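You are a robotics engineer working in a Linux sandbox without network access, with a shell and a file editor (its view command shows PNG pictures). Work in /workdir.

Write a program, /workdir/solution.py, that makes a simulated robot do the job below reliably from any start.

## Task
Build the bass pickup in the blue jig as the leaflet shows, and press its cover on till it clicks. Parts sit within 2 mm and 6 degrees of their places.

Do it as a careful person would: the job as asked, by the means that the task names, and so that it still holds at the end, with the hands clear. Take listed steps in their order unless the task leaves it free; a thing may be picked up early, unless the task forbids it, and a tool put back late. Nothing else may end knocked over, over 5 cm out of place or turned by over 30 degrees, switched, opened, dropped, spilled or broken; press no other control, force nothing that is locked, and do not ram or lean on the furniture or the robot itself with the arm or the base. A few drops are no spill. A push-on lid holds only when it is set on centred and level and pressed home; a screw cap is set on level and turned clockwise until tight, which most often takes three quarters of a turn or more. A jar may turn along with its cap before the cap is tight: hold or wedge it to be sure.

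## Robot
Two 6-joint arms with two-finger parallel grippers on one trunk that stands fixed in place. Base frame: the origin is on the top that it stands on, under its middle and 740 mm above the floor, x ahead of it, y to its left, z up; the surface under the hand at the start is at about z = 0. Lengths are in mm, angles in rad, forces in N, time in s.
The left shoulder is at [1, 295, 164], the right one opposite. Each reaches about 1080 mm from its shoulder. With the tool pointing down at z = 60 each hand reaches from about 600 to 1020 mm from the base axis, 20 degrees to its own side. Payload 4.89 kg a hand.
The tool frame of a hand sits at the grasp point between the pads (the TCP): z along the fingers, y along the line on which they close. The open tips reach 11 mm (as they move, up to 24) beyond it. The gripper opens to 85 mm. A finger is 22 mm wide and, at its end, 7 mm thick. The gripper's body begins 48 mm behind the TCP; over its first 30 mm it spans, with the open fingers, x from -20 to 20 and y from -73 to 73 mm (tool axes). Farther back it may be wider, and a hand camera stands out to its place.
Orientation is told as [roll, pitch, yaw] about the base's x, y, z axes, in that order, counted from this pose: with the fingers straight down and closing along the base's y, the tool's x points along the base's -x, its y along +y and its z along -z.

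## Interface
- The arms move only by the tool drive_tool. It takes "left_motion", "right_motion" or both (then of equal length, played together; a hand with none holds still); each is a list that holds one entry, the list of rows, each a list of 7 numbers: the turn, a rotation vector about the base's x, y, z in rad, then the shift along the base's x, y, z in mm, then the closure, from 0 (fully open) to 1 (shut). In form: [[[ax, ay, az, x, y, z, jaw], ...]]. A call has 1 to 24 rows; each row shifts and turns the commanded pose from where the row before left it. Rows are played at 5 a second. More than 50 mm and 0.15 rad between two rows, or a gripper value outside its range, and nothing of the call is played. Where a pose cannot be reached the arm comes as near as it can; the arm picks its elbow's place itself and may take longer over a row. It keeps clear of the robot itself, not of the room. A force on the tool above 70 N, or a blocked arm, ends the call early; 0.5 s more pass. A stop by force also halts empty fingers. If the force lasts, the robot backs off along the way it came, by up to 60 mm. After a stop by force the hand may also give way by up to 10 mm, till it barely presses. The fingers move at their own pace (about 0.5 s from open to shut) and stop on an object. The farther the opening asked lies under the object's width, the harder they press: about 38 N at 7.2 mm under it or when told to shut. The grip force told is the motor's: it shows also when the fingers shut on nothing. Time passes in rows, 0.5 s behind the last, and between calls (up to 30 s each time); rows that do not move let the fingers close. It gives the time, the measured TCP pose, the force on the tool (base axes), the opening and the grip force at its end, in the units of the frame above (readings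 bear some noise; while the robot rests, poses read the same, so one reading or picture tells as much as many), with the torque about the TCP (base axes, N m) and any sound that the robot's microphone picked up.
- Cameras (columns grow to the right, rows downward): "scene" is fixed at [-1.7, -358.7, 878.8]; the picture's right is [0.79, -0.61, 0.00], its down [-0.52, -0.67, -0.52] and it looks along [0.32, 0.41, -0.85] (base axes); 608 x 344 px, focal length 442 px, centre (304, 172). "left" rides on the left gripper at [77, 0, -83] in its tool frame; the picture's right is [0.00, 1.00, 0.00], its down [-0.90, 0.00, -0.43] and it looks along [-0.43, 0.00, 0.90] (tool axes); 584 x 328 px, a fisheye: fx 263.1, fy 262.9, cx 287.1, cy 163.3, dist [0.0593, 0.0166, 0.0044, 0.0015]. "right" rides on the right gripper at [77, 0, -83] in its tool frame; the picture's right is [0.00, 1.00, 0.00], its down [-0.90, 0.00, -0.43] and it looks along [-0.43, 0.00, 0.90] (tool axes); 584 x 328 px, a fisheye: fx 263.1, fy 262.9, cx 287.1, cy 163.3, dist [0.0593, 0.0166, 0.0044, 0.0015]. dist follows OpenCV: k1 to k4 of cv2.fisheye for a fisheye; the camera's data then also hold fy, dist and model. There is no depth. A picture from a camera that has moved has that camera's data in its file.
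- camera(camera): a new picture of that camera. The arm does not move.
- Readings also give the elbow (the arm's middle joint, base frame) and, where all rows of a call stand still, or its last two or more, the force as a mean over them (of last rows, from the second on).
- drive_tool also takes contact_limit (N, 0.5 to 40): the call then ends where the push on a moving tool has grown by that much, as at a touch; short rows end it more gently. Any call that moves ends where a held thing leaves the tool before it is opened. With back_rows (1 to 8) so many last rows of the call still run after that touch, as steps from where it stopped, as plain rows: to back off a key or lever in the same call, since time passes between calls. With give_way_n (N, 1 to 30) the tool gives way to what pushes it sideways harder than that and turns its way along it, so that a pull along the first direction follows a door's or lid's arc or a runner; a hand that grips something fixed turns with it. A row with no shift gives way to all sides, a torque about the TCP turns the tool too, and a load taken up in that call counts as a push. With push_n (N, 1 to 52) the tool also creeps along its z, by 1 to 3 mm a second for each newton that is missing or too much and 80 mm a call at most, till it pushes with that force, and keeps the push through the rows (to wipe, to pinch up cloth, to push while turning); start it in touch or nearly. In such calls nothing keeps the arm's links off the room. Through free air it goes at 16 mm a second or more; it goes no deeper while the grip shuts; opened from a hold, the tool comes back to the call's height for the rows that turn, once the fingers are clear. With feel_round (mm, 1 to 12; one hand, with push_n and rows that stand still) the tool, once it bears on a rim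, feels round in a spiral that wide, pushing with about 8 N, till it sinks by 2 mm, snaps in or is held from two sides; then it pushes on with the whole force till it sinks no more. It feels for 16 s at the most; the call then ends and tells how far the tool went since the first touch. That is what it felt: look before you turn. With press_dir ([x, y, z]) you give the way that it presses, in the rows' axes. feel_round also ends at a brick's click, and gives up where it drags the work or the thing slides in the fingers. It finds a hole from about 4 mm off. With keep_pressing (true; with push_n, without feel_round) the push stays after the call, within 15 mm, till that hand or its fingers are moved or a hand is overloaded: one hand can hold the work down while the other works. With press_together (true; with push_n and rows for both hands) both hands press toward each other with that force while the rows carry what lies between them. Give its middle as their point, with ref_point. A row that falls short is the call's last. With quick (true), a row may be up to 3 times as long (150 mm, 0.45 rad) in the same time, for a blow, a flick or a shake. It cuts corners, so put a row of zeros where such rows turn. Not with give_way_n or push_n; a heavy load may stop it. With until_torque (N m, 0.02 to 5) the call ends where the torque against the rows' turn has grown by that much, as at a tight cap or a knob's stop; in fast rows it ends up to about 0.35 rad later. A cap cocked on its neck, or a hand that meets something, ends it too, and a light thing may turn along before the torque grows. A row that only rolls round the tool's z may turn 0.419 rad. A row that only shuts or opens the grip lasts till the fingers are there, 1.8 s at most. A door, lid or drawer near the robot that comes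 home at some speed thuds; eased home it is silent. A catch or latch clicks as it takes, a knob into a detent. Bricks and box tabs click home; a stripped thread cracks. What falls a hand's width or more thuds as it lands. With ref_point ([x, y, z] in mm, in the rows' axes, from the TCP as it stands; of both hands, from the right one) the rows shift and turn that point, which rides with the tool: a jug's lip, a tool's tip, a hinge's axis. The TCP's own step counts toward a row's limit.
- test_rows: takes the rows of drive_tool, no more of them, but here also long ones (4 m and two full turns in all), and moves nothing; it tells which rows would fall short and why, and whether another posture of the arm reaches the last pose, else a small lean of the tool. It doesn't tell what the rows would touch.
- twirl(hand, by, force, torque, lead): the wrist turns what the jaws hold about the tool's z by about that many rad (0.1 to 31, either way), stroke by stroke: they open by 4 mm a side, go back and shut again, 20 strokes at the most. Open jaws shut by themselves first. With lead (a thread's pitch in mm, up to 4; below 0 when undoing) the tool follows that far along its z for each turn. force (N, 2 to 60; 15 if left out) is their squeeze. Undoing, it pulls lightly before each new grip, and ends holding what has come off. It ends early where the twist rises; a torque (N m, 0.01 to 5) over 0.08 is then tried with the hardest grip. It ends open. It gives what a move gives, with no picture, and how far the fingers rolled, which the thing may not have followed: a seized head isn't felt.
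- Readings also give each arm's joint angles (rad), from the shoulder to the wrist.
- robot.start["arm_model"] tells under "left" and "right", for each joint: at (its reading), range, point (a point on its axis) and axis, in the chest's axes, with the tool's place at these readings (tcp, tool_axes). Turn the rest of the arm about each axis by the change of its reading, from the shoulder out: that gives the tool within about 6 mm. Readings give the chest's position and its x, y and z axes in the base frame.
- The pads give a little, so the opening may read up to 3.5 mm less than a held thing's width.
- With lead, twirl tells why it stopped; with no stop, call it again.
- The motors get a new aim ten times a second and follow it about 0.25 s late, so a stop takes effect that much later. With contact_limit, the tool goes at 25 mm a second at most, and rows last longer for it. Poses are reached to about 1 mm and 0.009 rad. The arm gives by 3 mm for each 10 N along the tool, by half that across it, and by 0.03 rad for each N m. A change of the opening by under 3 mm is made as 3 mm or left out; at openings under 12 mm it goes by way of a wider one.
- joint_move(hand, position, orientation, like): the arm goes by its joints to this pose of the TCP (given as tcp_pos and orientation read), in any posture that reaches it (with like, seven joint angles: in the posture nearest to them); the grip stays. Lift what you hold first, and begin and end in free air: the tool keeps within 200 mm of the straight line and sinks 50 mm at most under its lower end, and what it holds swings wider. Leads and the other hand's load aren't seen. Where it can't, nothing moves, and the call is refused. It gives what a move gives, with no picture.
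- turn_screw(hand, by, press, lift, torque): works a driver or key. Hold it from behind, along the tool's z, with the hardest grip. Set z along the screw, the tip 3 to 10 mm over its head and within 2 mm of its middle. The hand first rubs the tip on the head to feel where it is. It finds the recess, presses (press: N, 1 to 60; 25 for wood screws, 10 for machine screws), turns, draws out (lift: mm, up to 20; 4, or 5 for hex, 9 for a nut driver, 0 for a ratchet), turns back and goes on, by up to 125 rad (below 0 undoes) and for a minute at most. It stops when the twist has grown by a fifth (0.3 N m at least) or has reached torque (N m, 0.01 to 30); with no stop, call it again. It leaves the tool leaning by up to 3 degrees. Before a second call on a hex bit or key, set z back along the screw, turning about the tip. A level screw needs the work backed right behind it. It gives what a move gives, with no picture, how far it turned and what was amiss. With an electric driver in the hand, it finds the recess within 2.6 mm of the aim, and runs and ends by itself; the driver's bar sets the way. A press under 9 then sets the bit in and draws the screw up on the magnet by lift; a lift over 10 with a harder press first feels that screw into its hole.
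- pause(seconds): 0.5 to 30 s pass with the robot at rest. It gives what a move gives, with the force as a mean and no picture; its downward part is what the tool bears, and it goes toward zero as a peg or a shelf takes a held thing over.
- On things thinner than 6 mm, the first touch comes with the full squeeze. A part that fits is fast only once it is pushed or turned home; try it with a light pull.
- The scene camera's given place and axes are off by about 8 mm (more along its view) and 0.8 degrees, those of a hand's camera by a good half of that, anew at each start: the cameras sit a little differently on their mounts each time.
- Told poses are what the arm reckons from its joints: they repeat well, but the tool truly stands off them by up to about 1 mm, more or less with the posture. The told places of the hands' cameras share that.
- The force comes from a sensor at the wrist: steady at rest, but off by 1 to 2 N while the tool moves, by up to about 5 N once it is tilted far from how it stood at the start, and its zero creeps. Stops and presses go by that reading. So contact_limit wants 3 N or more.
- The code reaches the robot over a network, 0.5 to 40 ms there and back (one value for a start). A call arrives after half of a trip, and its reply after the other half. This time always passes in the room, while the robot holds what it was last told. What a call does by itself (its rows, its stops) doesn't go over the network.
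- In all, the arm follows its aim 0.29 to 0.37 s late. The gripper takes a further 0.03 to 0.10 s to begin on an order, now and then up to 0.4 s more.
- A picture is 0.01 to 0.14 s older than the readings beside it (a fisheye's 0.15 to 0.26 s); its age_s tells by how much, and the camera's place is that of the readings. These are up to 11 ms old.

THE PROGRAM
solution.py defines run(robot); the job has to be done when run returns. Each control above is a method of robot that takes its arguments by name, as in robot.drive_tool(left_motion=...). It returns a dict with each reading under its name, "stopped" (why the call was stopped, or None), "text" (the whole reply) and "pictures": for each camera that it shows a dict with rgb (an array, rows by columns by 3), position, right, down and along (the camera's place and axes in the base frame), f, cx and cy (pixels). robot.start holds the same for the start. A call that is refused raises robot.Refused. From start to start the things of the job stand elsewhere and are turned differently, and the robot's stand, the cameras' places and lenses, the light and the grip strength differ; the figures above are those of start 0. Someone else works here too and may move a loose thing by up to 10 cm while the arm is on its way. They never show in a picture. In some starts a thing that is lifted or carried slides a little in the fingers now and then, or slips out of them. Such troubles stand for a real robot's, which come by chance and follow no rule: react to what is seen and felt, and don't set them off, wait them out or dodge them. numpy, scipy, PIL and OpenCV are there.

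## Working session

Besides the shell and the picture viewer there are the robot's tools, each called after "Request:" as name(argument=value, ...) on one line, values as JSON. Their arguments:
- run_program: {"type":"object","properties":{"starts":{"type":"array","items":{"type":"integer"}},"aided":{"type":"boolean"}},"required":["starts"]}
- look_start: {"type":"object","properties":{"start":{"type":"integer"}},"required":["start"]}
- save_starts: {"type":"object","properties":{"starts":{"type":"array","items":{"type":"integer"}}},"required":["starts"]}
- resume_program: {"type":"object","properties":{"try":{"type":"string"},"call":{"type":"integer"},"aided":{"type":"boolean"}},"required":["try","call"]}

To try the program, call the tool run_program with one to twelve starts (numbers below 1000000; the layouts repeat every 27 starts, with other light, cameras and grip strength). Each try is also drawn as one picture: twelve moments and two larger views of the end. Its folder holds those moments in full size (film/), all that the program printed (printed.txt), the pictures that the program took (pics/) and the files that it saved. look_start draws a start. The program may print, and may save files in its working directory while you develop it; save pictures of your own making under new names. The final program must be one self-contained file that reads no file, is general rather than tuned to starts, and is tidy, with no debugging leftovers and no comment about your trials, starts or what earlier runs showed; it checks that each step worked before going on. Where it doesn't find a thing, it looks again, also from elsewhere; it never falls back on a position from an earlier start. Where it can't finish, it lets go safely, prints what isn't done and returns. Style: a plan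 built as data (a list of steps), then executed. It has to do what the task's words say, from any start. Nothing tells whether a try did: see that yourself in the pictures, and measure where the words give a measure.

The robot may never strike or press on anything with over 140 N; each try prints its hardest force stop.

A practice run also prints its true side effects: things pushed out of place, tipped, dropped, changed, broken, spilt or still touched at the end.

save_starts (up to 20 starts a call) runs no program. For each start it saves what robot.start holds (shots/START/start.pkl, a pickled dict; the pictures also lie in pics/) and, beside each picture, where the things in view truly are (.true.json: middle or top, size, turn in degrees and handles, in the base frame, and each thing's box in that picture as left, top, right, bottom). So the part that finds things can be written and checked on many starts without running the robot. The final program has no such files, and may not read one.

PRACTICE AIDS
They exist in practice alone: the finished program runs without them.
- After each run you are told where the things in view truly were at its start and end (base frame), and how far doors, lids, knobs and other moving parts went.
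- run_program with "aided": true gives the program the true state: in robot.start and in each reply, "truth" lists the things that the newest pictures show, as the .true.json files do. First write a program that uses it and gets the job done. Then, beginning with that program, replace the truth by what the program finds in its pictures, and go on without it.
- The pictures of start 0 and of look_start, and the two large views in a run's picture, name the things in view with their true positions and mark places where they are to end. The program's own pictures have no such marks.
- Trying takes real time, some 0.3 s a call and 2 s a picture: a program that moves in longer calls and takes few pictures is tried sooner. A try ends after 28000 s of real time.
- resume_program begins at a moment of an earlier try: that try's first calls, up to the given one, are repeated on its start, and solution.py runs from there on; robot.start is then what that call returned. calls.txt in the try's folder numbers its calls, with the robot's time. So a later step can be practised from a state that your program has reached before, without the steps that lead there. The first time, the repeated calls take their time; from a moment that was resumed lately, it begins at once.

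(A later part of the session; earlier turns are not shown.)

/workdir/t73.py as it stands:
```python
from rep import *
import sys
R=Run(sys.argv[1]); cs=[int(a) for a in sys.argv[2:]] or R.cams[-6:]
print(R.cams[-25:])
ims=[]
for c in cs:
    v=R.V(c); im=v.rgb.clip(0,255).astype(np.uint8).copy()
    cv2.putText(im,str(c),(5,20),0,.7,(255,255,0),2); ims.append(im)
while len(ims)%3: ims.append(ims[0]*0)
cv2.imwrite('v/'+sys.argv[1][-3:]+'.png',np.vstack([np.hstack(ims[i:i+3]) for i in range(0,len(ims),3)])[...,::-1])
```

```bash
cd /workdir && cat src/7_job.py
```

```text
# ---------------------------------------------------------------- handling the parts

LONGEST_DROP = 7.6      # a part is let go no higher over its seat than this
SNAP_FORCE = 36.0
SQUEEZE = 8.0           # how far under a part's width the fingers are told to go
MAGNET_SQUEEZE = 4.6    # less, so that they do not keep a magnet that has rolled onto its side
SURVEYS, ATTEMPTS = 4, 14
CLOTH_MARGIN = 18.0
TOPPLING = 0.95         # let go at this roll, a flat part falls onto its underside
# Parts whose bevels let the hand feel them in, if they are held up this high over their seats.
FELT_IN = {POLE: 8.0, COVER: 5.2}
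TAMP_OPENINGS = {SPACER: 10.0, COVER: 38.0}
# How far a part may be from where it is thought to be, along and about its own axes.
IN_THE_HAND = (1.0, 0.4, 0.5, 0.005, 0.008, 0.006)
POLE_IN_HAND = (2.0, 0.25, 0.4, 0.005, 0.03, 1e-4)
SLID_IN_HAND = (3.0, 0.3, 2.0, 0.005, 0.08, 0.005)
# How far the grip on a part that was put down may stray from the one intended.
STRAYS = np.vstack([sign * np.diag([15, 15, 0, 0, 0, 0.15])[[0, 1, 5]] for sign in SIDES])
# Where to try, along and across the seat, as long as a flat part bears on a rim.
TRIES = [(0, 0), (0, 0), (0.8, 0), (-0.8, 0), (0, 0.7), (0, -0.7), (1.6, 0), (-1.6, 0)]


class Job(Scout):
    """Moves the parts into the jig."""

    def __init__(self, robot):
        super().__init__(robot)
        self.failed = []        # the hand's frames in grasps that came to nothing
        self.part = None        # the part at work, until it is known to rest somewhere

    # ------------------------------------------------ taking

    def go_to_grasp(self, thing):
        """Bring a hand over a thing for the best grasp in reach. Tells that grasp, or None."""
        rig = self.rig
        grasps = [grasp._replace(cost=grasp.cost + 15 * self.failures(grasp) + self.cloth_risk(grasp))
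                  for grasp in roomy_grasps(thing, rig.obstacles(thing))]
        for arm in rig.arms.values():
            choices = [(grasp.cost + 0.3 * abs(pose[5] - arm.aim[5]), grasp, pose)
                       for grasp in grasps for pose in windings(grasp.hand)]
            for _, grasp, pose in sorted(choices, key=lambda choice: choice[0]):
                if rig.reaches(arm, pose) and rig.reaches(arm, backed(pose, HOVER)):
                    self.use(arm)
                    if rig.travel(arm, backed(pose, HOVER), grasp.opening, then=[pose, raised(pose, 40)]):
                        return grasp
        return None

    def drag_free(self, shape):
        """Slide a thing round which the fingers have no room to a freer place, pressing on its top."""
        rig, points = self.rig, hand_skin(0.0)
        for thing, arm in itertools.product(self.stock(shape), rig.arms.values()):
            others = rig.obstacles(thing)
            poses = [pose for hand in touches(thing) for pose in windings(hand) if rig.reaches(arm, pose)]
            frames = [each.frame for each in (rig.bench, self.built["jig"], thing)]
            ways = itertools.islice(ways_out(thing, others, frames), 16 if poses else 0)
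            drags = ((way, pose, pose + np.r_[way, 0, 0, 0]) for way in ways for pose in poses)
            free = (drag for drag in drags if rig.clearance(points, [drag[1], *between(*drag[1:], 8, 1)], others) > 1.5)
            for way, pose, goal in itertools.islice(free, 8):
                self.use(arm)
                if rig.travel(arm, raised(pose, 30), 0.0, then=[pose, goal]):
                    return self.drag(thing, way)

    def drag(self, thing, way):
        """Lower the finger tips onto a thing, draw it along a way and see where it ends."""
        rig, arm = self.rig, self.arm
        rig.creep(arm, raised(arm.aim, -22), step=5)
        if not rig.creep(arm, raised(arm.aim, -12), force=5, step=1):
            rig.drive(arm, raised(arm.aim, -1.8))
            rig.creep(arm, arm.aim + np.r_[way, 0, 0, 0], force=15, step=4)
        rig.drive(arm, raised(arm.aim, 8), raised(arm.aim, 40), step=8)
        self.relocate(thing, thing.position + way)

    def failures(self, grasp):
        """How often a grasp much like this one has failed."""
        changes = [step_between(grasp.hand, hand @ turn) for hand in self.failed for turn in HALF_TURNS]
        return sum(norm(change[:3]) < 5 and norm(change[3:]) < 0.15 for change in changes)

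    def cloth_risk(self, grasp):
        """By how much the hand would come too near to the cloth, whose shape is only roughly known."""
        return CLOTH_MARGIN - gaps(apply(grasp.hand, hand_skin(grasp.opening)), self.rig.cloth, CLOTH_MARGIN).min()

    def feel_top(self, thing, pose):
        """Touch a thing's top with the shut finger tips. Tells by how much it lies nearer to the hand
        than the pictures showed."""
        rig, arm = self.rig, self.arm
        top = backed(pose, thing.shape.face[0, 2] + tip_reach(0) - spot(inv(thing.frame), pose[:3])[2])
        rig.drive(arm, backed(top, 12), opening=0, settle=2)
        rig.creep(arm, backed(top, 3), force=5, step=3)
        touched = not rig.creep(arm, backed(top, -2.5), force=3, step=0.4)
        nearer = spot(inv(frame(*top)), rig.pose(arm)[:3])[2]
        rig.drive(arm, backed(top, 12), step=5)
        return nearer if touched and -2.5 < nearer < 9 else 0.0

    def take(self, thing, grasp):
        """Look once more, go down to a thing, grip it and lift it."""
        rig, arm, before, name = self.rig, self.arm, thing.frame, thing.shape.name
        self.failed.append(grasp.hand)
        if not self.confirm(thing):
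            raise Trouble(f"the {name} is no longer where it was")
        change = frame(*(thing.position - before[:3, 3])) if thing.shape is POLE else thing.frame @ inv(before)
        pose = pose_of(change @ grasp.hand @ frame(y=-arm.middle), arm.aim[5])
        if thing.shape is MAGNET:
            nearer = self.feel_top(thing, pose)
            pose, thing.frame = backed(pose, nearer), thing.frame @ frame(z=nearer)
            rig.set_opening(arm, grasp.opening)
        else:
            rig.drive(arm, backed(pose, 25))
        if rig.creep(arm, backed(pose, 7), force=5, step=5) and not rig.creep(arm, pose):
            rig.creep(arm, np.r_[pose[:2], arm.aim[2], pose[3:]])
        if norm(rig.pose(arm)[:3] - pose[:3]) > 2.4:
            rig.drive(arm, backed(arm.aim, 25), step=8)
            raise Trouble(f"the hand met something before it got to the {name}")
        rig.set_opening(arm, grasp.width - (MAGNET_SQUEEZE if thing.shape is MAGNET else SQUEEZE))
        if not max(grasp.width - 4, arm.opening + 2) < rig.width(arm) < grasp.width + 1.5:
            rig.set_opening(arm, grasp.opening)
            raise Trouble(f"the fingers missed the {name}")
        self.hold(thing, grasp.width)
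        self.failed.pop()
        rig.drive(arm, raised(arm.aim, 8), step=3)
        rig.drive(arm, raised(arm.aim, 32), step=12)

    def hold(self, thing, width):
        """Note that the hand holds a thing: the pads bring it to their middle and square to them."""
        arm = self.arm
        grip = inv(frame(*self.rig.pose(arm))) @ thing.frame
        if thing.shape is POLE or abs(grip[2, 1]) < 0.7:
            pitch = np.arctan2(grip[0, 2], grip[2, 2]) if thing.shape is POLE else np.arctan2(-grip[2, 0], grip[0, 0])
            turn = {"roll": np.pi / 2} if width == POLE_LONG else {"pitch": wrap(pitch, np.pi)}
            grip, thing.shape = frame(grip[0, 3], arm.middle, grip[2, 3], **turn), thing.shape.kind
        arm.held, arm.span, thing.views = thing, width, []
        arm.grip = arm.taken = grip

    def release(self):
        """Ease off, open the fingers and draw them back."""
        rig, arm = self.rig, self.arm
        pressing = max(rig.force(arm)[2] - 1, 0)
        if pressing > 2:
            rig.drive(arm, raised(arm.aim, pressing / 3.3), step=1.5)
        arm.held = None
        rig.drive(arm, arm.aim, opening=arm.span + 8, settle=1)
        rig.drive(arm, backed(arm.aim, 12), step=4)
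        rig.drive(arm, raised(arm.aim, 18))

    def way_to_rest(self):
        """How to put the held thing on the bench: a pole piece upright if the grip allows, a part
        that is held on its side so that it topples onto its underside. Tells the frames of the thing
        and of the hand, and of the hand as it will take the thing again."""
        arm, shape = self.arm, self.arm.held.shape
        if shape is not POLE:
            roll = 0 if shape is shape.kind else np.sign(arm.grip[2, 1]) * TOPPLING
            rest = frame(z=width_of(shape) / 2 * abs(np.sin(roll)), roll=roll)
            return rest, rest @ inv(arm.grip), frame(z=shape.face[0, 2] + 16)
        (x, _, z), axis = arm.grip[:3, 3], arm.grip[:3, 2]
        if arm.span != POLE_LONG and foot_room(x, z + POLE_REACH, np.arctan2(axis[0], axis[2])) > 1.5:
            standing = frame(z=POLE_LONG / 2)
            return standing, standing @ inv(arm.grip), frame(z=POLE_LONG - 5 + POLE_REACH)
        lying = frame(z=POLE_RADIUS, yaw=np.pi / 2 * (arm.span == POLE_LONG))
        low = -z + POLE_LONG / 2 * abs(axis[2]) + POLE_RADIUS * norm(axis[:2])
        return (lying @ frame(pitch=np.pi / 2), frame(x=-x, z=max(low, POLE_REACH)),
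                lying @ frame(pitch=STEEPEST) @ frame(x=-5, z=POLE_REACH + 3))

    def set_down(self):
        """Put what the hand holds on a free place of the bench, where it is easy to take again."""
        rig, arm, thing = self.rig, self.arm, self.arm.held
        rest, hand, again = self.way_to_rest()
        others = [other for other in rig.obstacles() if other.shape is not BENCH_TOP]
        outline, points = apply(rest, skin(thing.shape.boxes, 10)), hand_skin(arm.span + 12)
        spots = apply(rig.bench.frame, [(x, y, 0) for x in range(-200, 120, 25) for y in range(-210, 211, 30)])
        free = [point for point in spots[gaps(spots, others, 40.0) > 24]
                if all(norm(point - mishap) > 20 for mishap in self.mishaps)]
        places = [frame(*point[:2], yaw=yaw_of(rig.bench.frame) + k * np.pi / 4) for point in free for k in range(8)]
        choices = [(norm(pose[:2] - arm.aim[:2]) + norm(place[:3, 3] - rig.bench.position)
                    + 30 * abs(pose[5] - arm.aim[5]), pose, place)
                   for place in places for pose in windings(place @ hand)]
        for _, pose, place in sorted(choices, key=lambda choice: choice[0]):
            next_grip = pose_of(place @ again, pose[5])
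            poses = [pose, raised(pose, 48), backed(next_grip, HOVER), next_grip]
            if (gaps(apply(place, outline), others).min() > 18 and rig.clearance(points, poses, others) > 6
                    and all(rig.reaches(arm, each + stray) for each in poses[2:] for stray in STRAYS)
                    and rig.travel(arm, raised(pose, 48), then=poses)):
                rig.creep(arm, raised(pose, 6), step=6)
                rig.creep(arm, raised(pose, -4), force=3, step=0.7)
                thing.frame = frame(*(rig.pose(arm) - pose)[:2]) @ place @ rest
                return self.release()
        rig.creep(arm, raised(arm.aim, -arm.aim[2]), force=3, step=3)
        self.release()

    # ------------------------------------------------ placing

    def seat_of(self, step):
        return self.built[step.host].frame @ frame(*step.offset)

    def seat_poses(self, step):
        """The poses in which the hand would hold its part in its seat, the nearest first."""
        arm, seat = self.arm, self.seat_of(step)
        poses = [pose for turn in HALF_TURNS for pose in windings(seat @ turn @ inv(arm.grip))]
        return sorted(poses, key=lambda pose: abs(pose[5] - arm.aim[5]))

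    def lowest(self, pose):
        """How near to such a pose the hand may go before a finger would touch what is built."""
        points = swept_tips(self.arm.span, self.arm.span + 8)
        return next(height for height in np.arange(0, 99, 0.5)
                    if self.rig.clearance(points, [raised(pose, height)], self.built.values()) > 0.7)

    def headroom(self, step):
        """How high over its seat a part passes everything that is built."""
        top = max(thing.position[2] + thing.shape.high[2] for thing in self.built.values())
        return top - self.seat_of(step)[2, 3] - step.shape.low[2]

    def hovers(self, step, seated):
        """Where to stop and look before going down to a pose. A pole piece stops over the jig's bare
        margin, against whose blue its outline shows; a part that would hide the jig stops beside it."""
        jig, seat = self.built["jig"].frame, self.seat_of(step)[:3, 3]
        ahead, side = np.sign([frame(*seated)[:3, 0] @ jig[:3, 0], spot(inv(jig), seat)[1]])
        if step.shape is POLE:
            stops = [spot(jig, (-45 * ahead, 41 * side, 0))]
        elif step.shape in (PLATE, COVER):
            stops = sorted(apply(jig, [(0, -84, 0), (0, 84, 0)]), key=lambda stop: norm(stop - self.arm.aim[:3]))
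        else:
            stops = []
        return [seated + np.r_[(stop - seat)[:2], self.headroom(step) + 22, 0, 0, 0] for stop in (*stops, seat)]

    def go_over_seat(self, step):
        """Carry the part to the jig. Tells whether the grip on it allows to seat it."""
        rig, arm = self.rig, self.arm
        points, others = hand_skin(arm.span + 8), rig.obstacles(*self.built.values())
        poses = [pose for pose in self.seat_poses(step) if rig.reaches(arm, pose) and self.lowest(pose) < LONGEST_DROP
                 and rig.clearance(points, [pose, raised(pose, 30)], others) > 2]
        return any(rig.travel(arm, hover, then=[raised(pose, 20), pose])
                   for pose in poses for hover in self.hovers(step, pose))

    def gauge_pole(self):
        """Fit the outline of the pole piece in the hand to a new picture, which is returned."""
        arm, view = self.arm, self.look()
        outline = Thing(POLE_OUTLINE, view.hand @ arm.grip)
        shifts = np.arange(-4, 4.1, 0.25)
        frames = np.array([view.hand @ frame(x=x) @ arm.grip for x in shifts])
        merits = support(outline, frames, [view], [], 0.7) * np.exp(-0.5 * (shifts / 5) ** 2)
        outline.frame = frames[merits.argmax()]
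        fit([outline], [view], POLE_IN_HAND, reaches=(1.5, 1.25, 1.25))
        arm.held.frame, arm.grip = outline.frame, inv(view.hand) @ outline.frame
        return view

    def watch_grip(self):
        """Fit the flat part in the hand to a new picture, which is returned. If it seems to have slid,
        it is sought anew with the help of a second picture that has another background."""
        arm, view = self.arm, self.look()
        held = arm.held
        held.frame = view.hand @ arm.grip
        fit([held], [view], IN_THE_HAND, expected=view.hand @ arm.taken)
        arm.grip = inv(view.hand) @ held.frame
        if agreement([held], [view]) > 0.62:
            arm.middle += 0.3 * (arm.grip[1, 3] - arm.middle)
            return view
        self.rig.drive(arm, raised(arm.aim, 18), arm.aim + [9, 9, 18, 0, 0, 0], settle=2)
        earlier, view = copy.copy(view), self.look()
        earlier.told, earlier.fingers = view.told, view.fingers
        held.frame = view.hand @ arm.grip
        slid = Thing(held.shape, held.frame)
        home_in(slid, [earlier, view], SLID_IN_HAND, rounds=5)
        fit([slid], [earlier, view], SLID_IN_HAND, expected=held.frame)
        if agreement([slid], [earlier, view]) > agreement([held], [earlier, view]) + 0.15:
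            held.frame = slid.frame
            arm.grip = arm.taken = inv(view.hand) @ slid.frame
        return view

    def sight(self, step, view, play=0.4):
        """Fit the jig and the host of a step's part to a picture. Tells whether the jig is still there."""
        if not self.refit(view, play):
            return False
        if play and step.host != "jig":
            fit([self.built[step.host]], [view], 0.75 * play * IN_ITS_PLAY, self.screens())
        return True

    def insert(self, step, aside):
        """Lower the part into its seat as far as the fingers may go. Tells whether it went in."""
        rig, arm = self.rig, self.arm
        seated = self.seat_poses(step)[0]
        seated[:3] += self.seat_of(step)[:3, :2] @ aside
        lowest = max(self.lowest(seated) - 1, -1.0)
        above = raised(seated, max(arm.aim[2] - seated[2], step.entry + 4))
        rig.creep(arm, above, raised(seated, step.entry + 4), force=10, step=2, settle=0)
        if rig.creep(arm, raised(seated, step.entry + 2.5), step=0.5):
            rig.creep(arm, raised(seated, step.entry - 2), force=5, step=0.4)
        for force in (5, 8, 11):
            height = rig.pose(arm)[2] - seated[2]
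            if height < max(lowest, 0) + 1.5:
                break
            if force == 8 and height > FELT_IN.get(step.shape, np.inf):
                rig.drive(arm, arm.aim, settle=2, push_n=7, feel_round=3.5, press_dir=[0, 0, -1])
            rig.creep(arm, np.r_[arm.aim[:2], seated[2] + lowest, arm.aim[3:]], force=force, step=1)
        return rig.pose(arm)[2] < seated[2] + min(max(step.entry - 1.3, lowest + 0.5), LONGEST_DROP)

    def snap(self):
        """Press the cover down till it clicks."""
        self.rig.creep(self.arm, raised(self.arm.aim, -16), force=SNAP_FORCE)

    def tamp(self, step):
        """Press a part home with the finger tips, rubbing it round if it stands a little proud of its
        seat. Tells whether it ends at the right height."""
        rig, arm, shape = self.rig, self.arm, step.shape
        opening = TAMP_OPENINGS.get(shape, 0.0)
        hand = self.seat_of(step) @ frame(z=shape.face[0, 2] + tip_reach(opening))
        flush = min((pose for turn in HALF_TURNS for pose in windings(hand @ turn)),
                    key=lambda pose: abs(pose[5] - arm.aim[5]))
        rig.drive(arm, raised(flush, max(arm.aim[2] - flush[2], 24)), opening=opening, settle=2)
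        rig.creep(arm, raised(flush, 10), force=5, step=5)
        for radius in (0, 1.5, 3):
            if radius:
                circle = np.c_[ring(0, 0, 0, radius, 12)[:, :3], np.zeros((12, 3))]
                rig.drive(arm, *(arm.aim + circle), arm.aim, step=0.7, push_n=4)
            rig.creep(arm, np.r_[arm.aim[:2], flush[2] - 4, arm.aim[3:]], force=10, step=1.5)
            if shape is COVER and rig.pose(arm)[2] < flush[2] + 4:
                self.snap()
            proud = rig.pose(arm)[2] - flush[2]
            if not 1.6 < proud < (12 if shape in FELT_IN else LONGEST_DROP):
                break
        rig.drive(arm, raised(arm.aim, 8), raised(arm.aim, 26), step=9)
        return abs(proud) < 1.6

    def looks_seated(self, step, thing):
        """Whether a new picture shows a part down in its seat."""
        self.rig.drive(self.arm, raised(self.arm.aim, 20), opening=JAW_SPAN, settle=2)
        view, others = self.look(), self.screens(thing)
        thing.frame = self.seat_of(step)
        self.refit(view, 1.0)
        seat = thing.frame = self.seat_of(step)
        if thing.shape is POLE:
            heights = np.arange(-2, 12, 0.5)
            merits = pole_merit(np.array([seat @ frame(z=z) for z in heights]), [view], [], 0.7)
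            return merits.max() > 0.1 and heights[merits.argmax()] < 1.8
        if thing.shape is not MAGNET:
            fit([thing], [view], IN_ITS_PLAY, others)
        elif not has_its_colour(thing, [view], others):
            return False
        return agreement([thing], [view], others, 1.75) > 0.4

    def check_seat(self, step, thing):
        """Whether a part that has been let go sits right, to the eye and to the touch."""
        if step.shape is POLE or (step.shape is COVER and self.rig.clicked):
            return self.looks_seated(step, thing) or self.tamp(step)
        return self.tamp(step) and self.looks_seated(step, thing)

    def place(self, step):
        """Seat the part that hangs over the jig, and let it go."""
        rig, arm, is_pole = self.rig, self.arm, step.shape is POLE
        watch = self.gauge_pole if is_pole else self.watch_grip
        if not self.sight(step, watch()):
            self.follow_jig()
            if not (self.go_over_seat(step) and self.sight(step, watch())):
                raise Trouble("the jig has been moved out of reach")
        rig.drive(arm, raised(self.seat_poses(step)[0], self.headroom(step) + 14), step=15)
        for aside in TRIES[:1] if is_pole else TRIES:
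            rig.creep(arm, raised(self.seat_poses(step)[0], step.entry + 6), force=6, step=5, settle=2)
            self.sight(step, self.look() if is_pole else watch(), 0 if step.shape is COVER else 0.4)
            if self.insert(step, aside):
                rig.clicked = False
                if step.shape is COVER:
                    self.snap()
                return self.release()
        raise Trouble(f"the {step.shape.name} did not go in")

    # ------------------------------------------------ one step of the plan

    def fetch(self, step):
        """Bring a hand over a part for a step: first one that lies on the jig, else the handiest.
        Tells the part and the grasp."""
        def trouble(thing):
            on_jig = gaps(thing.position[None], [self.built["jig"]])[0] < 30 and thing.position[2] > 20
            return norm(thing.position - self.seat_of(step)[:3, 3]) + 500 * tilt_of(thing.frame) - 2000 * on_jig

        for remedy in (None, self.review, *[self.drag_free] * 3):
            if remedy:
                remedy(step.shape)
            for thing in sorted(self.stock(step.shape), key=trouble):
                grasp = self.go_to_grasp(thing) if self.mishaps_at(thing) < 4 else None
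                if grasp:
                    return thing, grasp
        raise Stuck(f"there is no {step.shape.name} that a hand can take")

    def attempt(self, step):
        """Take a part and seat it, or put it down for a better grip. Tells whether it is seated."""
        thing, grasp = self.fetch(step)
        self.part = thing
        self.take(thing, grasp)
        if not (grasp.direct and self.go_over_seat(step)):
            self.set_down()
            self.part = None
            if tilt_of(thing.frame) > 0.05 and not (thing.shape is POLE and self.inspect(thing) > FAINT_POLE):
                self.relocate(thing, thing.position)
            return False
        self.place(step)
        if not self.check_seat(step, thing):
            raise Trouble(f"the {step.shape.name} is not in its seat")
        return True

    def recover(self, step):
        """After a mishap, put the part down or find where it is. Tells whether that is in its seat."""
        rig, arm, thing = self.rig, self.arm, self.part
        point = thing.position
        rig.drive(arm, raised(arm.aim, 25), step=10)
        if arm.held:
            self.set_down()
            self.part = None
            return False
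        if norm(point[:2] - self.seat_of(step)[:2, 3]) < 20 and self.tamp(step):
            if self.looks_seated(step, thing) or step.shape is POLE:
                return True
        self.part = None
        self.mishaps.append(point)
        self.relocate(thing, point)
        return False

    def prepare(self):
        """Survey the bench; after a mishap, begin anew."""
        for _ in range(SURVEYS):
            try:
                return self.survey()
            except Trouble as trouble:
                print(f"survey: {trouble}")
        raise Stuck("the bench could not be surveyed")

    def build(self, step):
        """Fetch a part, put it in its seat and check it there; after a mishap, try again."""
        for _ in range(ATTEMPTS):
            try:
                if (self.part and self.recover(step)) or self.attempt(step):
                    self.built[step.name], self.part = self.part, None
                    return
            except Trouble as trouble:
                print(f"{step.name}: {trouble}")
        raise Stuck(f"the {step.name} could not be fitted")

    def withdraw(self):
        """Put down whatever is still held and take the hand clear of the work."""
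        rig, arm = self.rig, self.arm
        if arm.held:
            with contextlib.suppress(Trouble):
                rig.drive(arm, raised(arm.aim, 25), step=10)
                self.set_down()
        with contextlib.suppress(Trouble):
            rig.park(arm)
```

```bash
cd /workdir && export OMP_NUM_THREADS=1 OPENBLAS_NUM_THREADS=1 && sed -n 220,275p runs/033_start216/calls.txt | cut -c1-220; python t73.py 033_start216 225 234 236 239 241 254
```

```text
220 318.5 s drive_tool
221 319.8 s drive_tool
222 319.8 s camera
223 320.6 s test_rows
224 322.7 s drive_tool
225 322.7 s camera
226 323.6 s drive_tool
227 325.3 s drive_tool
228 327.1 s drive_tool
229 329.2 s drive_tool
230 330.5 s drive_tool
231 331.7 s drive_tool
232 331.8 s test_rows
233 334.0 s drive_tool
234 334.0 s camera
235 335.5 s drive_tool
236 335.5 s camera
237 337.4 s drive_tool
238 338.9 s drive_tool
239 338.9 s camera
240 340.4 s drive_tool
241 340.4 s camera
242 345.1 s drive_tool
243 346.8 s drive_tool
244 350.0 s drive_tool
245 353.1 s drive_tool
246 354.3 s drive_tool
247 355.6 s drive_tool
248 356.4 s drive_tool
249 357.7 s drive_tool
250 359.1 s drive_tool
251 362.0 s drive_tool
252 363.2 s drive_tool
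253 364.5 s drive_tool
254 364.5 s camera
255 365.1 s test_rows
256 367.2 s drive_tool
257 367.2 s camera
258 368.1 s drive_tool
259 369.8 s drive_tool
260 371.6 s drive_tool
261 373.3 s drive_tool
262 374.6 s drive_tool
263 375.8 s drive_tool
264 375.9 s test_rows
265 378.6 s drive_tool
266 378.6 s camera
267 379.7 s drive_tool
268 381.2 s drive_tool
269 381.2 s camera
270 382.8 s drive_tool
271 384.3 s drive_tool
272 387.5 s drive_tool
273 388.7 s drive_tool
274 390.4 s drive_tool
275 392.3 s drive_tool
[649, 667, 676, 679, 697, 706, 709, 727, 736, 739, 757, 766, 769, 787, 796, 799, 817, 826, 829, 847, 856, 859, 877, 886, 889]
```

```bash
cd /workdir && cat src/2_vision.py
```

```text
# ---------------------------------------------------------------- pictures

def camera_frame(picture):
    result = np.eye(4)
    axes = np.array([picture["right"], picture["down"], picture["along"]], float).T
    result[:3, :3] = Rotation.from_matrix(axes).as_matrix()
    result[:3, 3] = picture["position"]
    return result


def tint_of(picture):
    """The colour cast of a camera, from the greys in one of its pictures."""
    logs = np.log(cv2.GaussianBlur(np.asarray(picture["rgb"], np.float32), (0, 0), 1) + 1).reshape(-1, 3)
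    logs = logs[(logs.min(1) > 3.5) & (logs.max(1) < 5.5)]
    casts, tint = logs - logs.mean(1, keepdims=True), np.zeros(3, np.float32)
    for radius in (0.25, 0.1, 0.06):
        tint = np.median(np.vstack([[tint], casts[norm(casts - tint, axis=1) < radius]]), 0)
    return np.exp(tint)


class View:
    """A picture with its lens, its place and the hand that shows in it."""

    def __init__(self, picture, arm=None, opening=85.0):
        self.rgb = np.asarray(picture["rgb"], np.float32)
        self.focal = np.array([picture["f"], picture.get("fy", picture["f"])])
        self.centre = np.array([picture["cx"], picture["cy"]])
        self.bend = np.array(picture["dist"]) if picture.get("model") == "fisheye" else None
        self.told, self.arm, self.fingers = camera_frame(picture), arm, []
        self.slack = np.eye(4)
        self.edge_maps, self.outlines_only = {}, False
        if arm is not None:
            self.rgb = np.minimum(self.rgb / arm.tint, 255 / arm.tint.max())
            self.hand = self.told @ inv(arm.camera)
            grown = np.array(finger_boxes(opening)) + np.array([-1.0, 1.0])[:, None] * [1.2, 0.3, 1.2]
            self.fingers = [Thing(Shape("fingers", grown), self.hand)]

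    @property
    def frame(self):
        return self.told if self.arm is None else self.told @ self.arm.mount @ self.slack

    @property
    def eye(self):
        return self.frame[:3, 3]

    def middle(self):
        """The point of the bench in the middle of the part of the picture that no finger hides."""
        way = self.frame[:3, :3] @ [0, -0.15, 1]
        return self.eye - way * self.eye[2] / min(way[2], -0.5)

    def project(self, points):
        """The pixels of points in space."""
        place = self.frame
        local = (points - place[:3, 3]) @ place[:3, :3]
        aside = np.hypot(local[..., 0], local[..., 1]) + 1e-9
        angle = np.arctan2(aside, local[..., 2])
        if self.bend is None:
            radius = np.tan(np.minimum(angle, 1.4))
        else:
            radius = angle * (1 + angle ** 2 * np.polyval(self.bend[::-1], angle ** 2))
        return local[..., :2] * (radius / aside)[..., None] * self.focal + self.centre

    def inside(self, pixels, border=4):
        size = np.array(self.rgb.shape[1::-1])
        within = ((pixels > border) & (pixels < size - 1 - border)).all(-1)
        return within if self.bend is None else within & (norm(pixels - self.centre, axis=-1) < 300)

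    def shows(self, points, things=()):
        shown = self.inside(self.project(points))
        shown[shown] = ~hidden(points[shown], self.eye, [*things, *self.fingers])
        return shown

    def sees(self, points, things=()):
        """Which points it shows, and not behind the cloth."""
        column, row = np.clip(self.project(points).round(), 0, np.array(self.rgb.shape[1::-1]) - 1).astype(int).T
        return self.shows(points, things) & ~self.cloth[row, column]

    def sample(self, pixels, image=None, how=cv2.INTER_LINEAR):
        """The picture's values at a table of pixels."""
        return cv2.remap(self.rgb if image is None else image, pixels.astype(np.float32), None, how,
                         borderMode=cv2.BORDER_REPLICATE)

    def edge_map(self, blur):
        if blur not in self.edge_maps:
            self.edge_maps[blur] = cv2.GaussianBlur(self.edge_map(0), (0, 0), blur) if blur else edge_map(self.rgb)
        return self.edge_maps[blur]

    def colours(self):
        """The logarithms of the red, the green and the blue."""
        return np.moveaxis(np.log(cv2.GaussianBlur(self.rgb, (0, 0), 1) + 8), 2, 0)

    def cloth(self):
        """Where the picture shows the red cloth."""
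        red, green, blue = self.colours()
        return ndimage.binary_opening((red - green > 0.36) & (green - blue < 0.35 * (red - green)), np.ones((5, 5)))

    def blueness(self):
        """The same picture in black and white: white where it is blue."""
        red, _, blue = self.colours()
        result = copy.copy(self)
        result.rgb = np.dstack([np.interp(blue - red, [0.08, 0.2], [0, 255]).astype(np.float32)] * 3)
        result.edge_maps, result.outlines_only = {}, True
        return result

    def without(self, grounds, things):
        """The same picture, blind to the cloth, to things and to the known edges and empty holes of
        what they lie on."""
        blind = self.cloth.astype(np.uint8)
        behind = apply(self.frame, [(0, 0, -500)])
        for thing in [*things, *self.fingers]:
            if thing not in grounds and not hidden(behind, self.eye, [thing])[0]:
                for outline in self.project(apply(thing.frame, face_outlines(thing.shape.boxes))):
                    cv2.fillPoly(blind, [outline.round().astype(np.int32)], 1)
        known = np.zeros(blind.shape + (2,), np.float32)
        for ground in grounds:
            for hole in ground.shape.holes:
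                _, pixels, normals = trace(self, ground.frame, ring(*hole, POLE_RADIUS + 0.15, 16))
                clear = edge_support(self, pixels + np.array([-1, 0, 1])[:, None, None] * normals, normals, 0).max(0)
                if ndimage.uniform_filter1d(clear, 4, mode="wrap").min() > 0.5:
                    cv2.fillConvexPoly(blind, cv2.convexHull(pixels.round().astype(np.int32)), 1)
            edges = visible_edges(ground, self, grounds[1:])[0]
            ends = [self.project(apply(ground.frame, edges[:, :3] + 3.8 * side * edges[:, 3:6])) for side in SIDES]
            for start, end, (x, y) in zip(*ends, unit(ends[1] - ends[0])):
                doubled = (y * y - x * x, -2 * x * y)
                cv2.line(known, (16 * start).astype(int), (16 * end).astype(int), doubled, 3, shift=4)
        edges = self.edge_map(0) * (1 - cv2.dilate(blind, np.ones((5, 5))))[..., None]
        result = copy.copy(self)
        result.edge_maps = {0: edges * ((unit(edges) * known).sum(2, keepdims=True) < 0.7)}
        return result


def edge_map(rgb):
    """For each pixel an edge's doubled direction, of length 1 for a clear edge and 0 for none or for
    the broad slope of a shadow."""
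    image = cv2.GaussianBlur(np.log(rgb + 25), (0, 0), 0.8)
    across, down = slopes = [cv2.Sobel(image, -1, dx, 1 - dx, scale=1 / 8) for dx in (1, 0)]
    broad = sum(slope * cv2.GaussianBlur(slope, (0, 0), 4) for slope in slopes).sum(2)
    narrow = np.clip(1 - broad / ((across ** 2 + down ** 2).sum(2) + 1e-9), 0, 1)
    doubled = np.dstack([(across ** 2 - down ** 2).sum(2), 2 * (across * down).sum(2)]) * narrow[..., None] ** 2
    return doubled / (norm(doubled, axis=2, keepdims=True) + 0.022 ** 2)


def facing(shape, frames, eye):
    """The frames of a round shape turned about its axis, and end for end, to face the eye."""
    if not shape.round:
        return frames
    toward = eye - frames[..., :3, 3]
    axis = frames[..., :3, 2] * np.sign((frames[..., :3, 2] * toward).sum(-1, keepdims=True))
    side = unit(np.cross(axis, toward))
    result = frames.copy()
    result[..., :3, :3] = np.stack([np.cross(side, axis), side, axis], -1)
    return result


def trace(view, frames, edges):
    """Edge samples as points in space, as pixels and as unit normals in the picture."""
    points = apply(frames, edges[:, :3])
    pixels = view.project(points)
    along = unit(view.project(apply(frames, edges[:, :3] + 0.1 * edges[:, 3:6])) - pixels)
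    return points, pixels, along[..., ::-1] * [-1, 1]


def visible_edges(thing, view, others):
    """The edge samples of a thing that a picture shows, and the frame in which they hold."""
    place = facing(thing.shape, thing.frame, view.eye)
    screens = [other for other in others if other is not thing] + ([] if thing.shape.round else [thing])
    points = apply(place, thing.shape.edges[:, :3])
    shown = view.shows(points, screens)
    if view.outlines_only:
        shown &= ~hidden(2 * points - view.eye, view.eye, [thing])
    return thing.shape.edges[shown], place


def find_edges(view, pixels, normals, reach):
    """How far along each normal the picture's edge lies, and how clear it is (0 to 1)."""
    offsets = np.arange(-reach - 1, reach + 1.01, 0.25)
    along = normals[:, ::-1] * [-1, 1]
    profile = np.mean([view.sample((pixels + side * along)[:, None] + normals[:, None] * offsets[:, None],
                                   how=cv2.INTER_CUBIC) for side in (-1.2, 0, 1.2)], 0)
    slope, offsets = norm(profile[:, 6:] - profile[:, :-6], axis=2) / 1.5, offsets[3:-3]
    peaks = (slope[:, 1:-1] >= slope[:, :-2]) & (slope[:, 1:-1] > slope[:, 2:])
    merit = peaks * slope[:, 1:-1] * np.exp(-0.5 * (offsets[1:-1] / reach) ** 2)
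    best, rows = merit.argmax(1) + 1, np.arange(len(pixels))
    before, top, after = (slope[rows, best + k] for k in (-1, 0, 1))
    fine = np.clip(0.5 * (before - after) / np.minimum(before - 2 * top + after, -1e-6), -1, 1)
    level = top / (norm(profile[rows, best + 3], axis=1) + 60)
    return offsets[best] + 0.25 * fine, np.clip((level - 0.015) / 0.035, 0, 1) * (merit.max(1) > 0)


def crowded(pixels, normals, all_pixels, all_normals):
    """Which samples have a parallel edge so near that the two blur into one."""
    apart = all_pixels[None] - pixels[:, None]
    across = abs((apart * normals[:, None]).sum(2))
    parallel = abs(normals @ all_normals.T) > 0.96
    return (parallel & (across > 0.5) & (across < 2.4) & (norm(apart, axis=2) < 7)).any(1)


def measure(group, view, others, reach):
    """Compare the drawings of things with a picture: points, their misses in pixels, weights and
    the change of each miss with a shift of its point."""
    traced = []
    for thing in group:
        edges, place = visible_edges(thing, view, [*group, *others])
        traced.append((*trace(view, place, edges), edges[:, 6]))
    points, pixels, normals, shares = (np.concatenate(column) for column in zip(*traced))
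    if not len(points):
        return points, np.zeros(0), np.zeros(0), points
    miss, weight = find_edges(view, pixels, normals, reach)
    weight = weight * shares * np.where(crowded(pixels, normals, pixels, normals), 0.3, 1)
    slopes = np.stack([((view.project(points + 0.01 * axis) - pixels) * normals).sum(1) / 0.01
                       for axis in np.eye(3)], 1)
    return points, miss, weight, slopes


def levers(place, points, slopes):
    """How the misses change as the points are nudged in the axes of a frame."""
    return np.hstack([slopes @ place[:3, :3], np.cross(points - place[:3, 3], slopes) @ place[:3, :3]])


def trust(miss, weight, reach):
    return weight / (1 + (miss / max(0.4, reach / 4)) ** 2)


def fit(group, views, spread, others=(), reaches=(2.5, 2, 1.5, 1.25, 1.25), expected=None):
    """Move things, as one piece, onto the edges in the pictures. `spread` tells how far the first
    may lie from where it is expected, along and about its own axes."""
    lead = group[0]
    expected = lead.frame if expected is None else expected
    stiffness = 1 / np.array(spread, float) ** 2
    for reach in reaches:
        matrix, vector = np.diag(stiffness), stiffness * step_between(lead.frame, expected)
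        for view in views:
            points, miss, weight, slopes = measure(group, view, others, reach)
            rows = levers(lead.frame, points, slopes)
            weighted = rows.T * trust(miss, weight, reach)
            matrix, vector = matrix + weighted @ rows, vector + weighted @ miss
        shift(group, lead.frame @ nudge(np.linalg.solve(matrix, vector)))


def shift(group, new_frame):
    """Put the first thing of a group at a new frame and take the others along."""
    change = new_frame @ inv(group[0].frame)
    for thing in group:
        thing.frame = change @ thing.frame


def agreement(group, views, others=(), within=1.0):
    """The share of the visible edges of things that the pictures bear out to within some pixels, on
    their poorer way: lengthwise or crosswise."""
    found, count = np.zeros(2), np.zeros(2)
    for thing, view in itertools.product(group, views):
        edges, place = visible_edges(thing, view, others)
        if len(edges):
            _, pixels, normals = trace(view, place, edges)
            miss, weight = find_edges(view, pixels, normals, within + 0.5)
            parallel = edge_support(view, pixels[None], normals[None], 0)[0] > 0.1
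            found += ((abs(miss) < within) * np.minimum(2 * weight, 1) * parallel) @ edges[:, 3:5] ** 2
            count += (edges[:, 3:5] ** 2).sum(0)
    return (found / np.maximum(count, 0.25 * (group[0].shape.edges[:, 3:5] ** 2).sum(0))).min()


def edge_support(view, pixels, normals, blur):
    doubled = view.sample(pixels, view.edge_map(blur))
    return (doubled[..., 0] * (normals[..., 0] ** 2 - normals[..., 1] ** 2)
            + doubled[..., 1] * 2 * normals[..., 0] * normals[..., 1])


def support(thing, frames, views, others, blur, most=120):
    """For each of many frames near a thing's own, how well its edges would lie on the pictures'."""
    total = np.zeros(len(frames))
    for view in views:
        edges, _ = visible_edges(thing, view, others)
        if len(edges):
            picked = edges[np.linspace(0, len(edges) - 1, min(most, len(edges))).astype(int)]
            _, pixels, normals = trace(view, facing(thing.shape, frames, view.eye), picked)
            total += edge_support(view, pixels, normals, blur) @ picked[:, 6] * len(edges) / len(picked)
    return total


def home_in(thing, views, spread, others=(), rounds=4, tries=700):
    """Search round a thing's frame, ever more narrowly, for the one that the pictures support best."""
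    random = np.random.default_rng(0)
    spread = np.array(spread, float)
    middle, scatter = np.zeros(6), np.diag(spread ** 2)
    for blur in np.geomspace(2.0, 0.7, rounds).round(1):
        steps = random.multivariate_normal(middle, scatter, tries)
        steps[0] = middle
        merit = support(thing, thing.frame @ nudge(steps), views, others, blur)
        best = steps[np.argsort(-merit)[:tries // 35]]
        middle = best[0]
        scatter = (best - middle).T @ (best - middle) / len(best) + np.diag((0.04 * spread) ** 2)
    thing.frame = thing.frame @ nudge(middle)


def calibrate(arm, views, targets, others, reaches):
    """Find how the camera truly sits on its mount, from views of things that stand on the bench."""
    stiffness = 1 / np.r_[[8, 8, 8, 0.02, 0.02, 0.02], np.tile([20, 20, 0.01, 1e-5, 1e-5, 0.1], len(targets)),
                          np.tile([0.3, 0.3, 0.3, 0.0012, 0.0012, 0.0012], len(views))] ** 2
    for reach in reaches:
        state = np.concatenate([step_between(np.eye(4), arm.mount), np.zeros(6 * len(targets))]
                               + [step_between(np.eye(4), view.slack) for view in views])
        matrix, vector = np.diag(stiffness), -stiffness * state
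        for (k, view), (j, target) in itertools.product(enumerate(views), enumerate(targets)):
            points, miss, weight, slopes = measure([target], view, [*targets, *others], reach)
            rows = np.zeros((len(points), len(state) // 6, 6))
            rows[:, 0] = -levers(view.frame, points, slopes)
            rows[:, 1 + j] = levers(target.frame, points, slopes)
            rows[:, 1 + len(targets) + k] = rows[:, 0] * (reach <= 4)
            rows = rows.reshape(len(points), len(state))
            weighted = rows.T * trust(miss, weight, reach)
            matrix, vector = matrix + weighted @ rows, vector + weighted @ miss
        steps = iter(nudge(np.linalg.solve(matrix, vector).reshape(-1, 6)))
        arm.mount = arm.mount @ next(steps)
        for target in targets:
            target.frame = target.frame @ next(steps)
        for view in views:
            view.slack = view.slack @ next(steps)


class Chart:
    """A level grid, onto which pictures are laid to search them at a true scale."""

    def __init__(self, middle, half, cell):
        self.xs, self.ys = (np.arange(-h, h + cell / 2, cell) + m for m, h in zip(middle, half))
        self.cell = cell

    def points(self, z):
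        x, y = np.meshgrid(self.xs, self.ys, indexing="ij")
        return np.dstack([x, y, np.full(x.shape, float(z))])

    def lay(self, view, z, things=()):
        """The picture as it would look from straight above, and where it tells anything."""
        points = self.points(z)
        coarse = points[::4, ::4]
        clear = view.shows(coarse.reshape(-1, 3), things).reshape(coarse.shape[:2])
        clear = np.kron(ndimage.binary_erosion(clear, border_value=1), np.ones((4, 4), bool))
        return view.sample(view.project(points), how=cv2.INTER_CUBIC).clip(0, 255), clear[:len(self.xs), :len(self.ys)]

    def stamp(self, points, values, size):
        """A square kernel with values put at level offsets from its middle."""
        half = int(size / self.cell) + 2
        kernel = np.zeros((2 * half + 1, 2 * half + 1), np.float32)
        cells = np.round(points[:, :2] / self.cell).astype(int) + half
        np.add.at(kernel, tuple(cells.T), values)
        return kernel

    def peaks(self, merit, least, apart, most):
        """The cells of the highest separate peaks."""
        tops = (merit == ndimage.maximum_filter(merit, 2 * int(apart / self.cell) + 1)) & (merit > least)
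        return sorted(zip(*np.nonzero(tops)), key=lambda cell: -merit[cell])[:most]


def slide(image, kernel):
    return cv2.filter2D(image, -1, kernel, borderType=cv2.BORDER_CONSTANT)


def match_outline(shape, view, chart, foot):
    """The likeliest level frames of a shape in one picture, by its top edges. Those that run
    crosswise count as much as those that run lengthwise, however few they are."""
    top = np.bincount(np.round(shape.edges[:, 2]).astype(int)).argmax()
    edges = shape.edges[abs(shape.edges[:, 2] - top) < 1]
    weights = (edges[:, 3:5] ** 2 / (edges[:, 3:5] ** 2).sum(0)).mean(1)
    image, clear = chart.lay(view, foot + top)
    clear = clear & view.sample(view.project(chart.points(foot + top)), view.edge_map(0)).any(2)
    doubled = cv2.GaussianBlur(edge_map(image) * clear[..., None], (0, 0), 1.0)
    size, yaws, merits = norm(edges[:, :2], axis=1).max(), np.arange(0, np.pi, 0.06), []
    for yaw in yaws:
        points = apply(frame(yaw=yaw), edges[:, :3])
        turn = 2 * (np.arctan2(edges[:, 4], edges[:, 3]) + yaw)
        merits.append(slide(doubled[..., 0], chart.stamp(points, np.cos(turn) * weights, size))
                      - slide(doubled[..., 1], chart.stamp(points, np.sin(turn) * weights, size)))
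    merit, best = np.max(merits, 0), np.argmax(merits, 0)
    return [(merit[i, j], frame(chart.xs[i], chart.ys[j], foot, yaw=yaws[best[i, j]]))
            for i, j in chart.peaks(merit, 0.2, 10, 8)]


def find_trays(views):
    """The bench's frame, roughly, from where the pictures show two wooden trays; else None."""
    chart = Chart((380, 0), (330, 750), 5)
    wood, seen = 0, 0
    for view in views:
        image, clear = chart.lay(view, TRAY_TOP)
        red, green, blue = np.moveaxis(np.log(image + 5), 2, 0)
        warm = red - blue - np.percentile((red - blue)[clear], 35) if clear.any() else red * 0
        wood = wood + clear * ((warm > 0.35) & (green - blue > 0.45 * (red - blue)))
        seen = seen + clear
    vote = (np.minimum(1.5 * wood / np.maximum(seen, 1), 1) - 0.3 * (seen > 0)).astype(np.float32)
    grid = Chart((0, 0), (160, 315), 5).points(TRAY_TOP - 1).reshape(-1, 3)
    gap = gaps(grid, [Thing(TRAYS, np.eye(4))])
    values = np.where(gap < 0, 1.0, np.where(gap < 25, -1.0, 0.0)) / (gap < 0).sum()
    merit = slide(vote, chart.stamp(grid, values, 320))
    merit[chart.xs < 220] = 0
    for i, j in chart.peaks(merit, 0.25, 100, 1):
        return frame(chart.xs[i], chart.ys[j])
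    return None


def find_blue_jig(views, chart, screens):
    """The jig's frame, give or take half a turn, from where the pictures show its blue; else None."""
    views = [view.blueness() for view in views]
    blue, seen = 0, 0
    for image, clear in (chart.lay(view, 15, screens) for view in views):
        blue, seen = blue + clear * (image[..., 0] / 127.5 - 1), seen + clear
    vote = (blue / np.maximum(seen, 1)).astype(np.float32)
    grid = Chart((0, 0), (110, 75), chart.cell).points(0).reshape(-1, 3)
    out = (abs(grid[:, :2]) - JIG.high[:2]).max(1)
    margin, around = (out < -2) & (out > -18), (out > 6) & (out < 22)
    values, yaws = (margin / margin.sum() - around / around.sum()) / 2, np.arange(0, np.pi, 0.06)
    merits = [slide(vote, chart.stamp(apply(frame(yaw=yaw), grid), values, 140)) for yaw in yaws]
    for i, j in chart.peaks(np.max(merits, 0), 0.72, 100, 1):
        jig = Thing(JIG, frame(chart.xs[i], chart.ys[j], yaw=yaws[np.argmax(merits, 0)[i, j]]))
        fit([jig], views, (8, 8, 0.01, 1e-5, 1e-5, 0.08), screens, (12, 8, 6, 4, 3))
        return jig.frame
    return None
```

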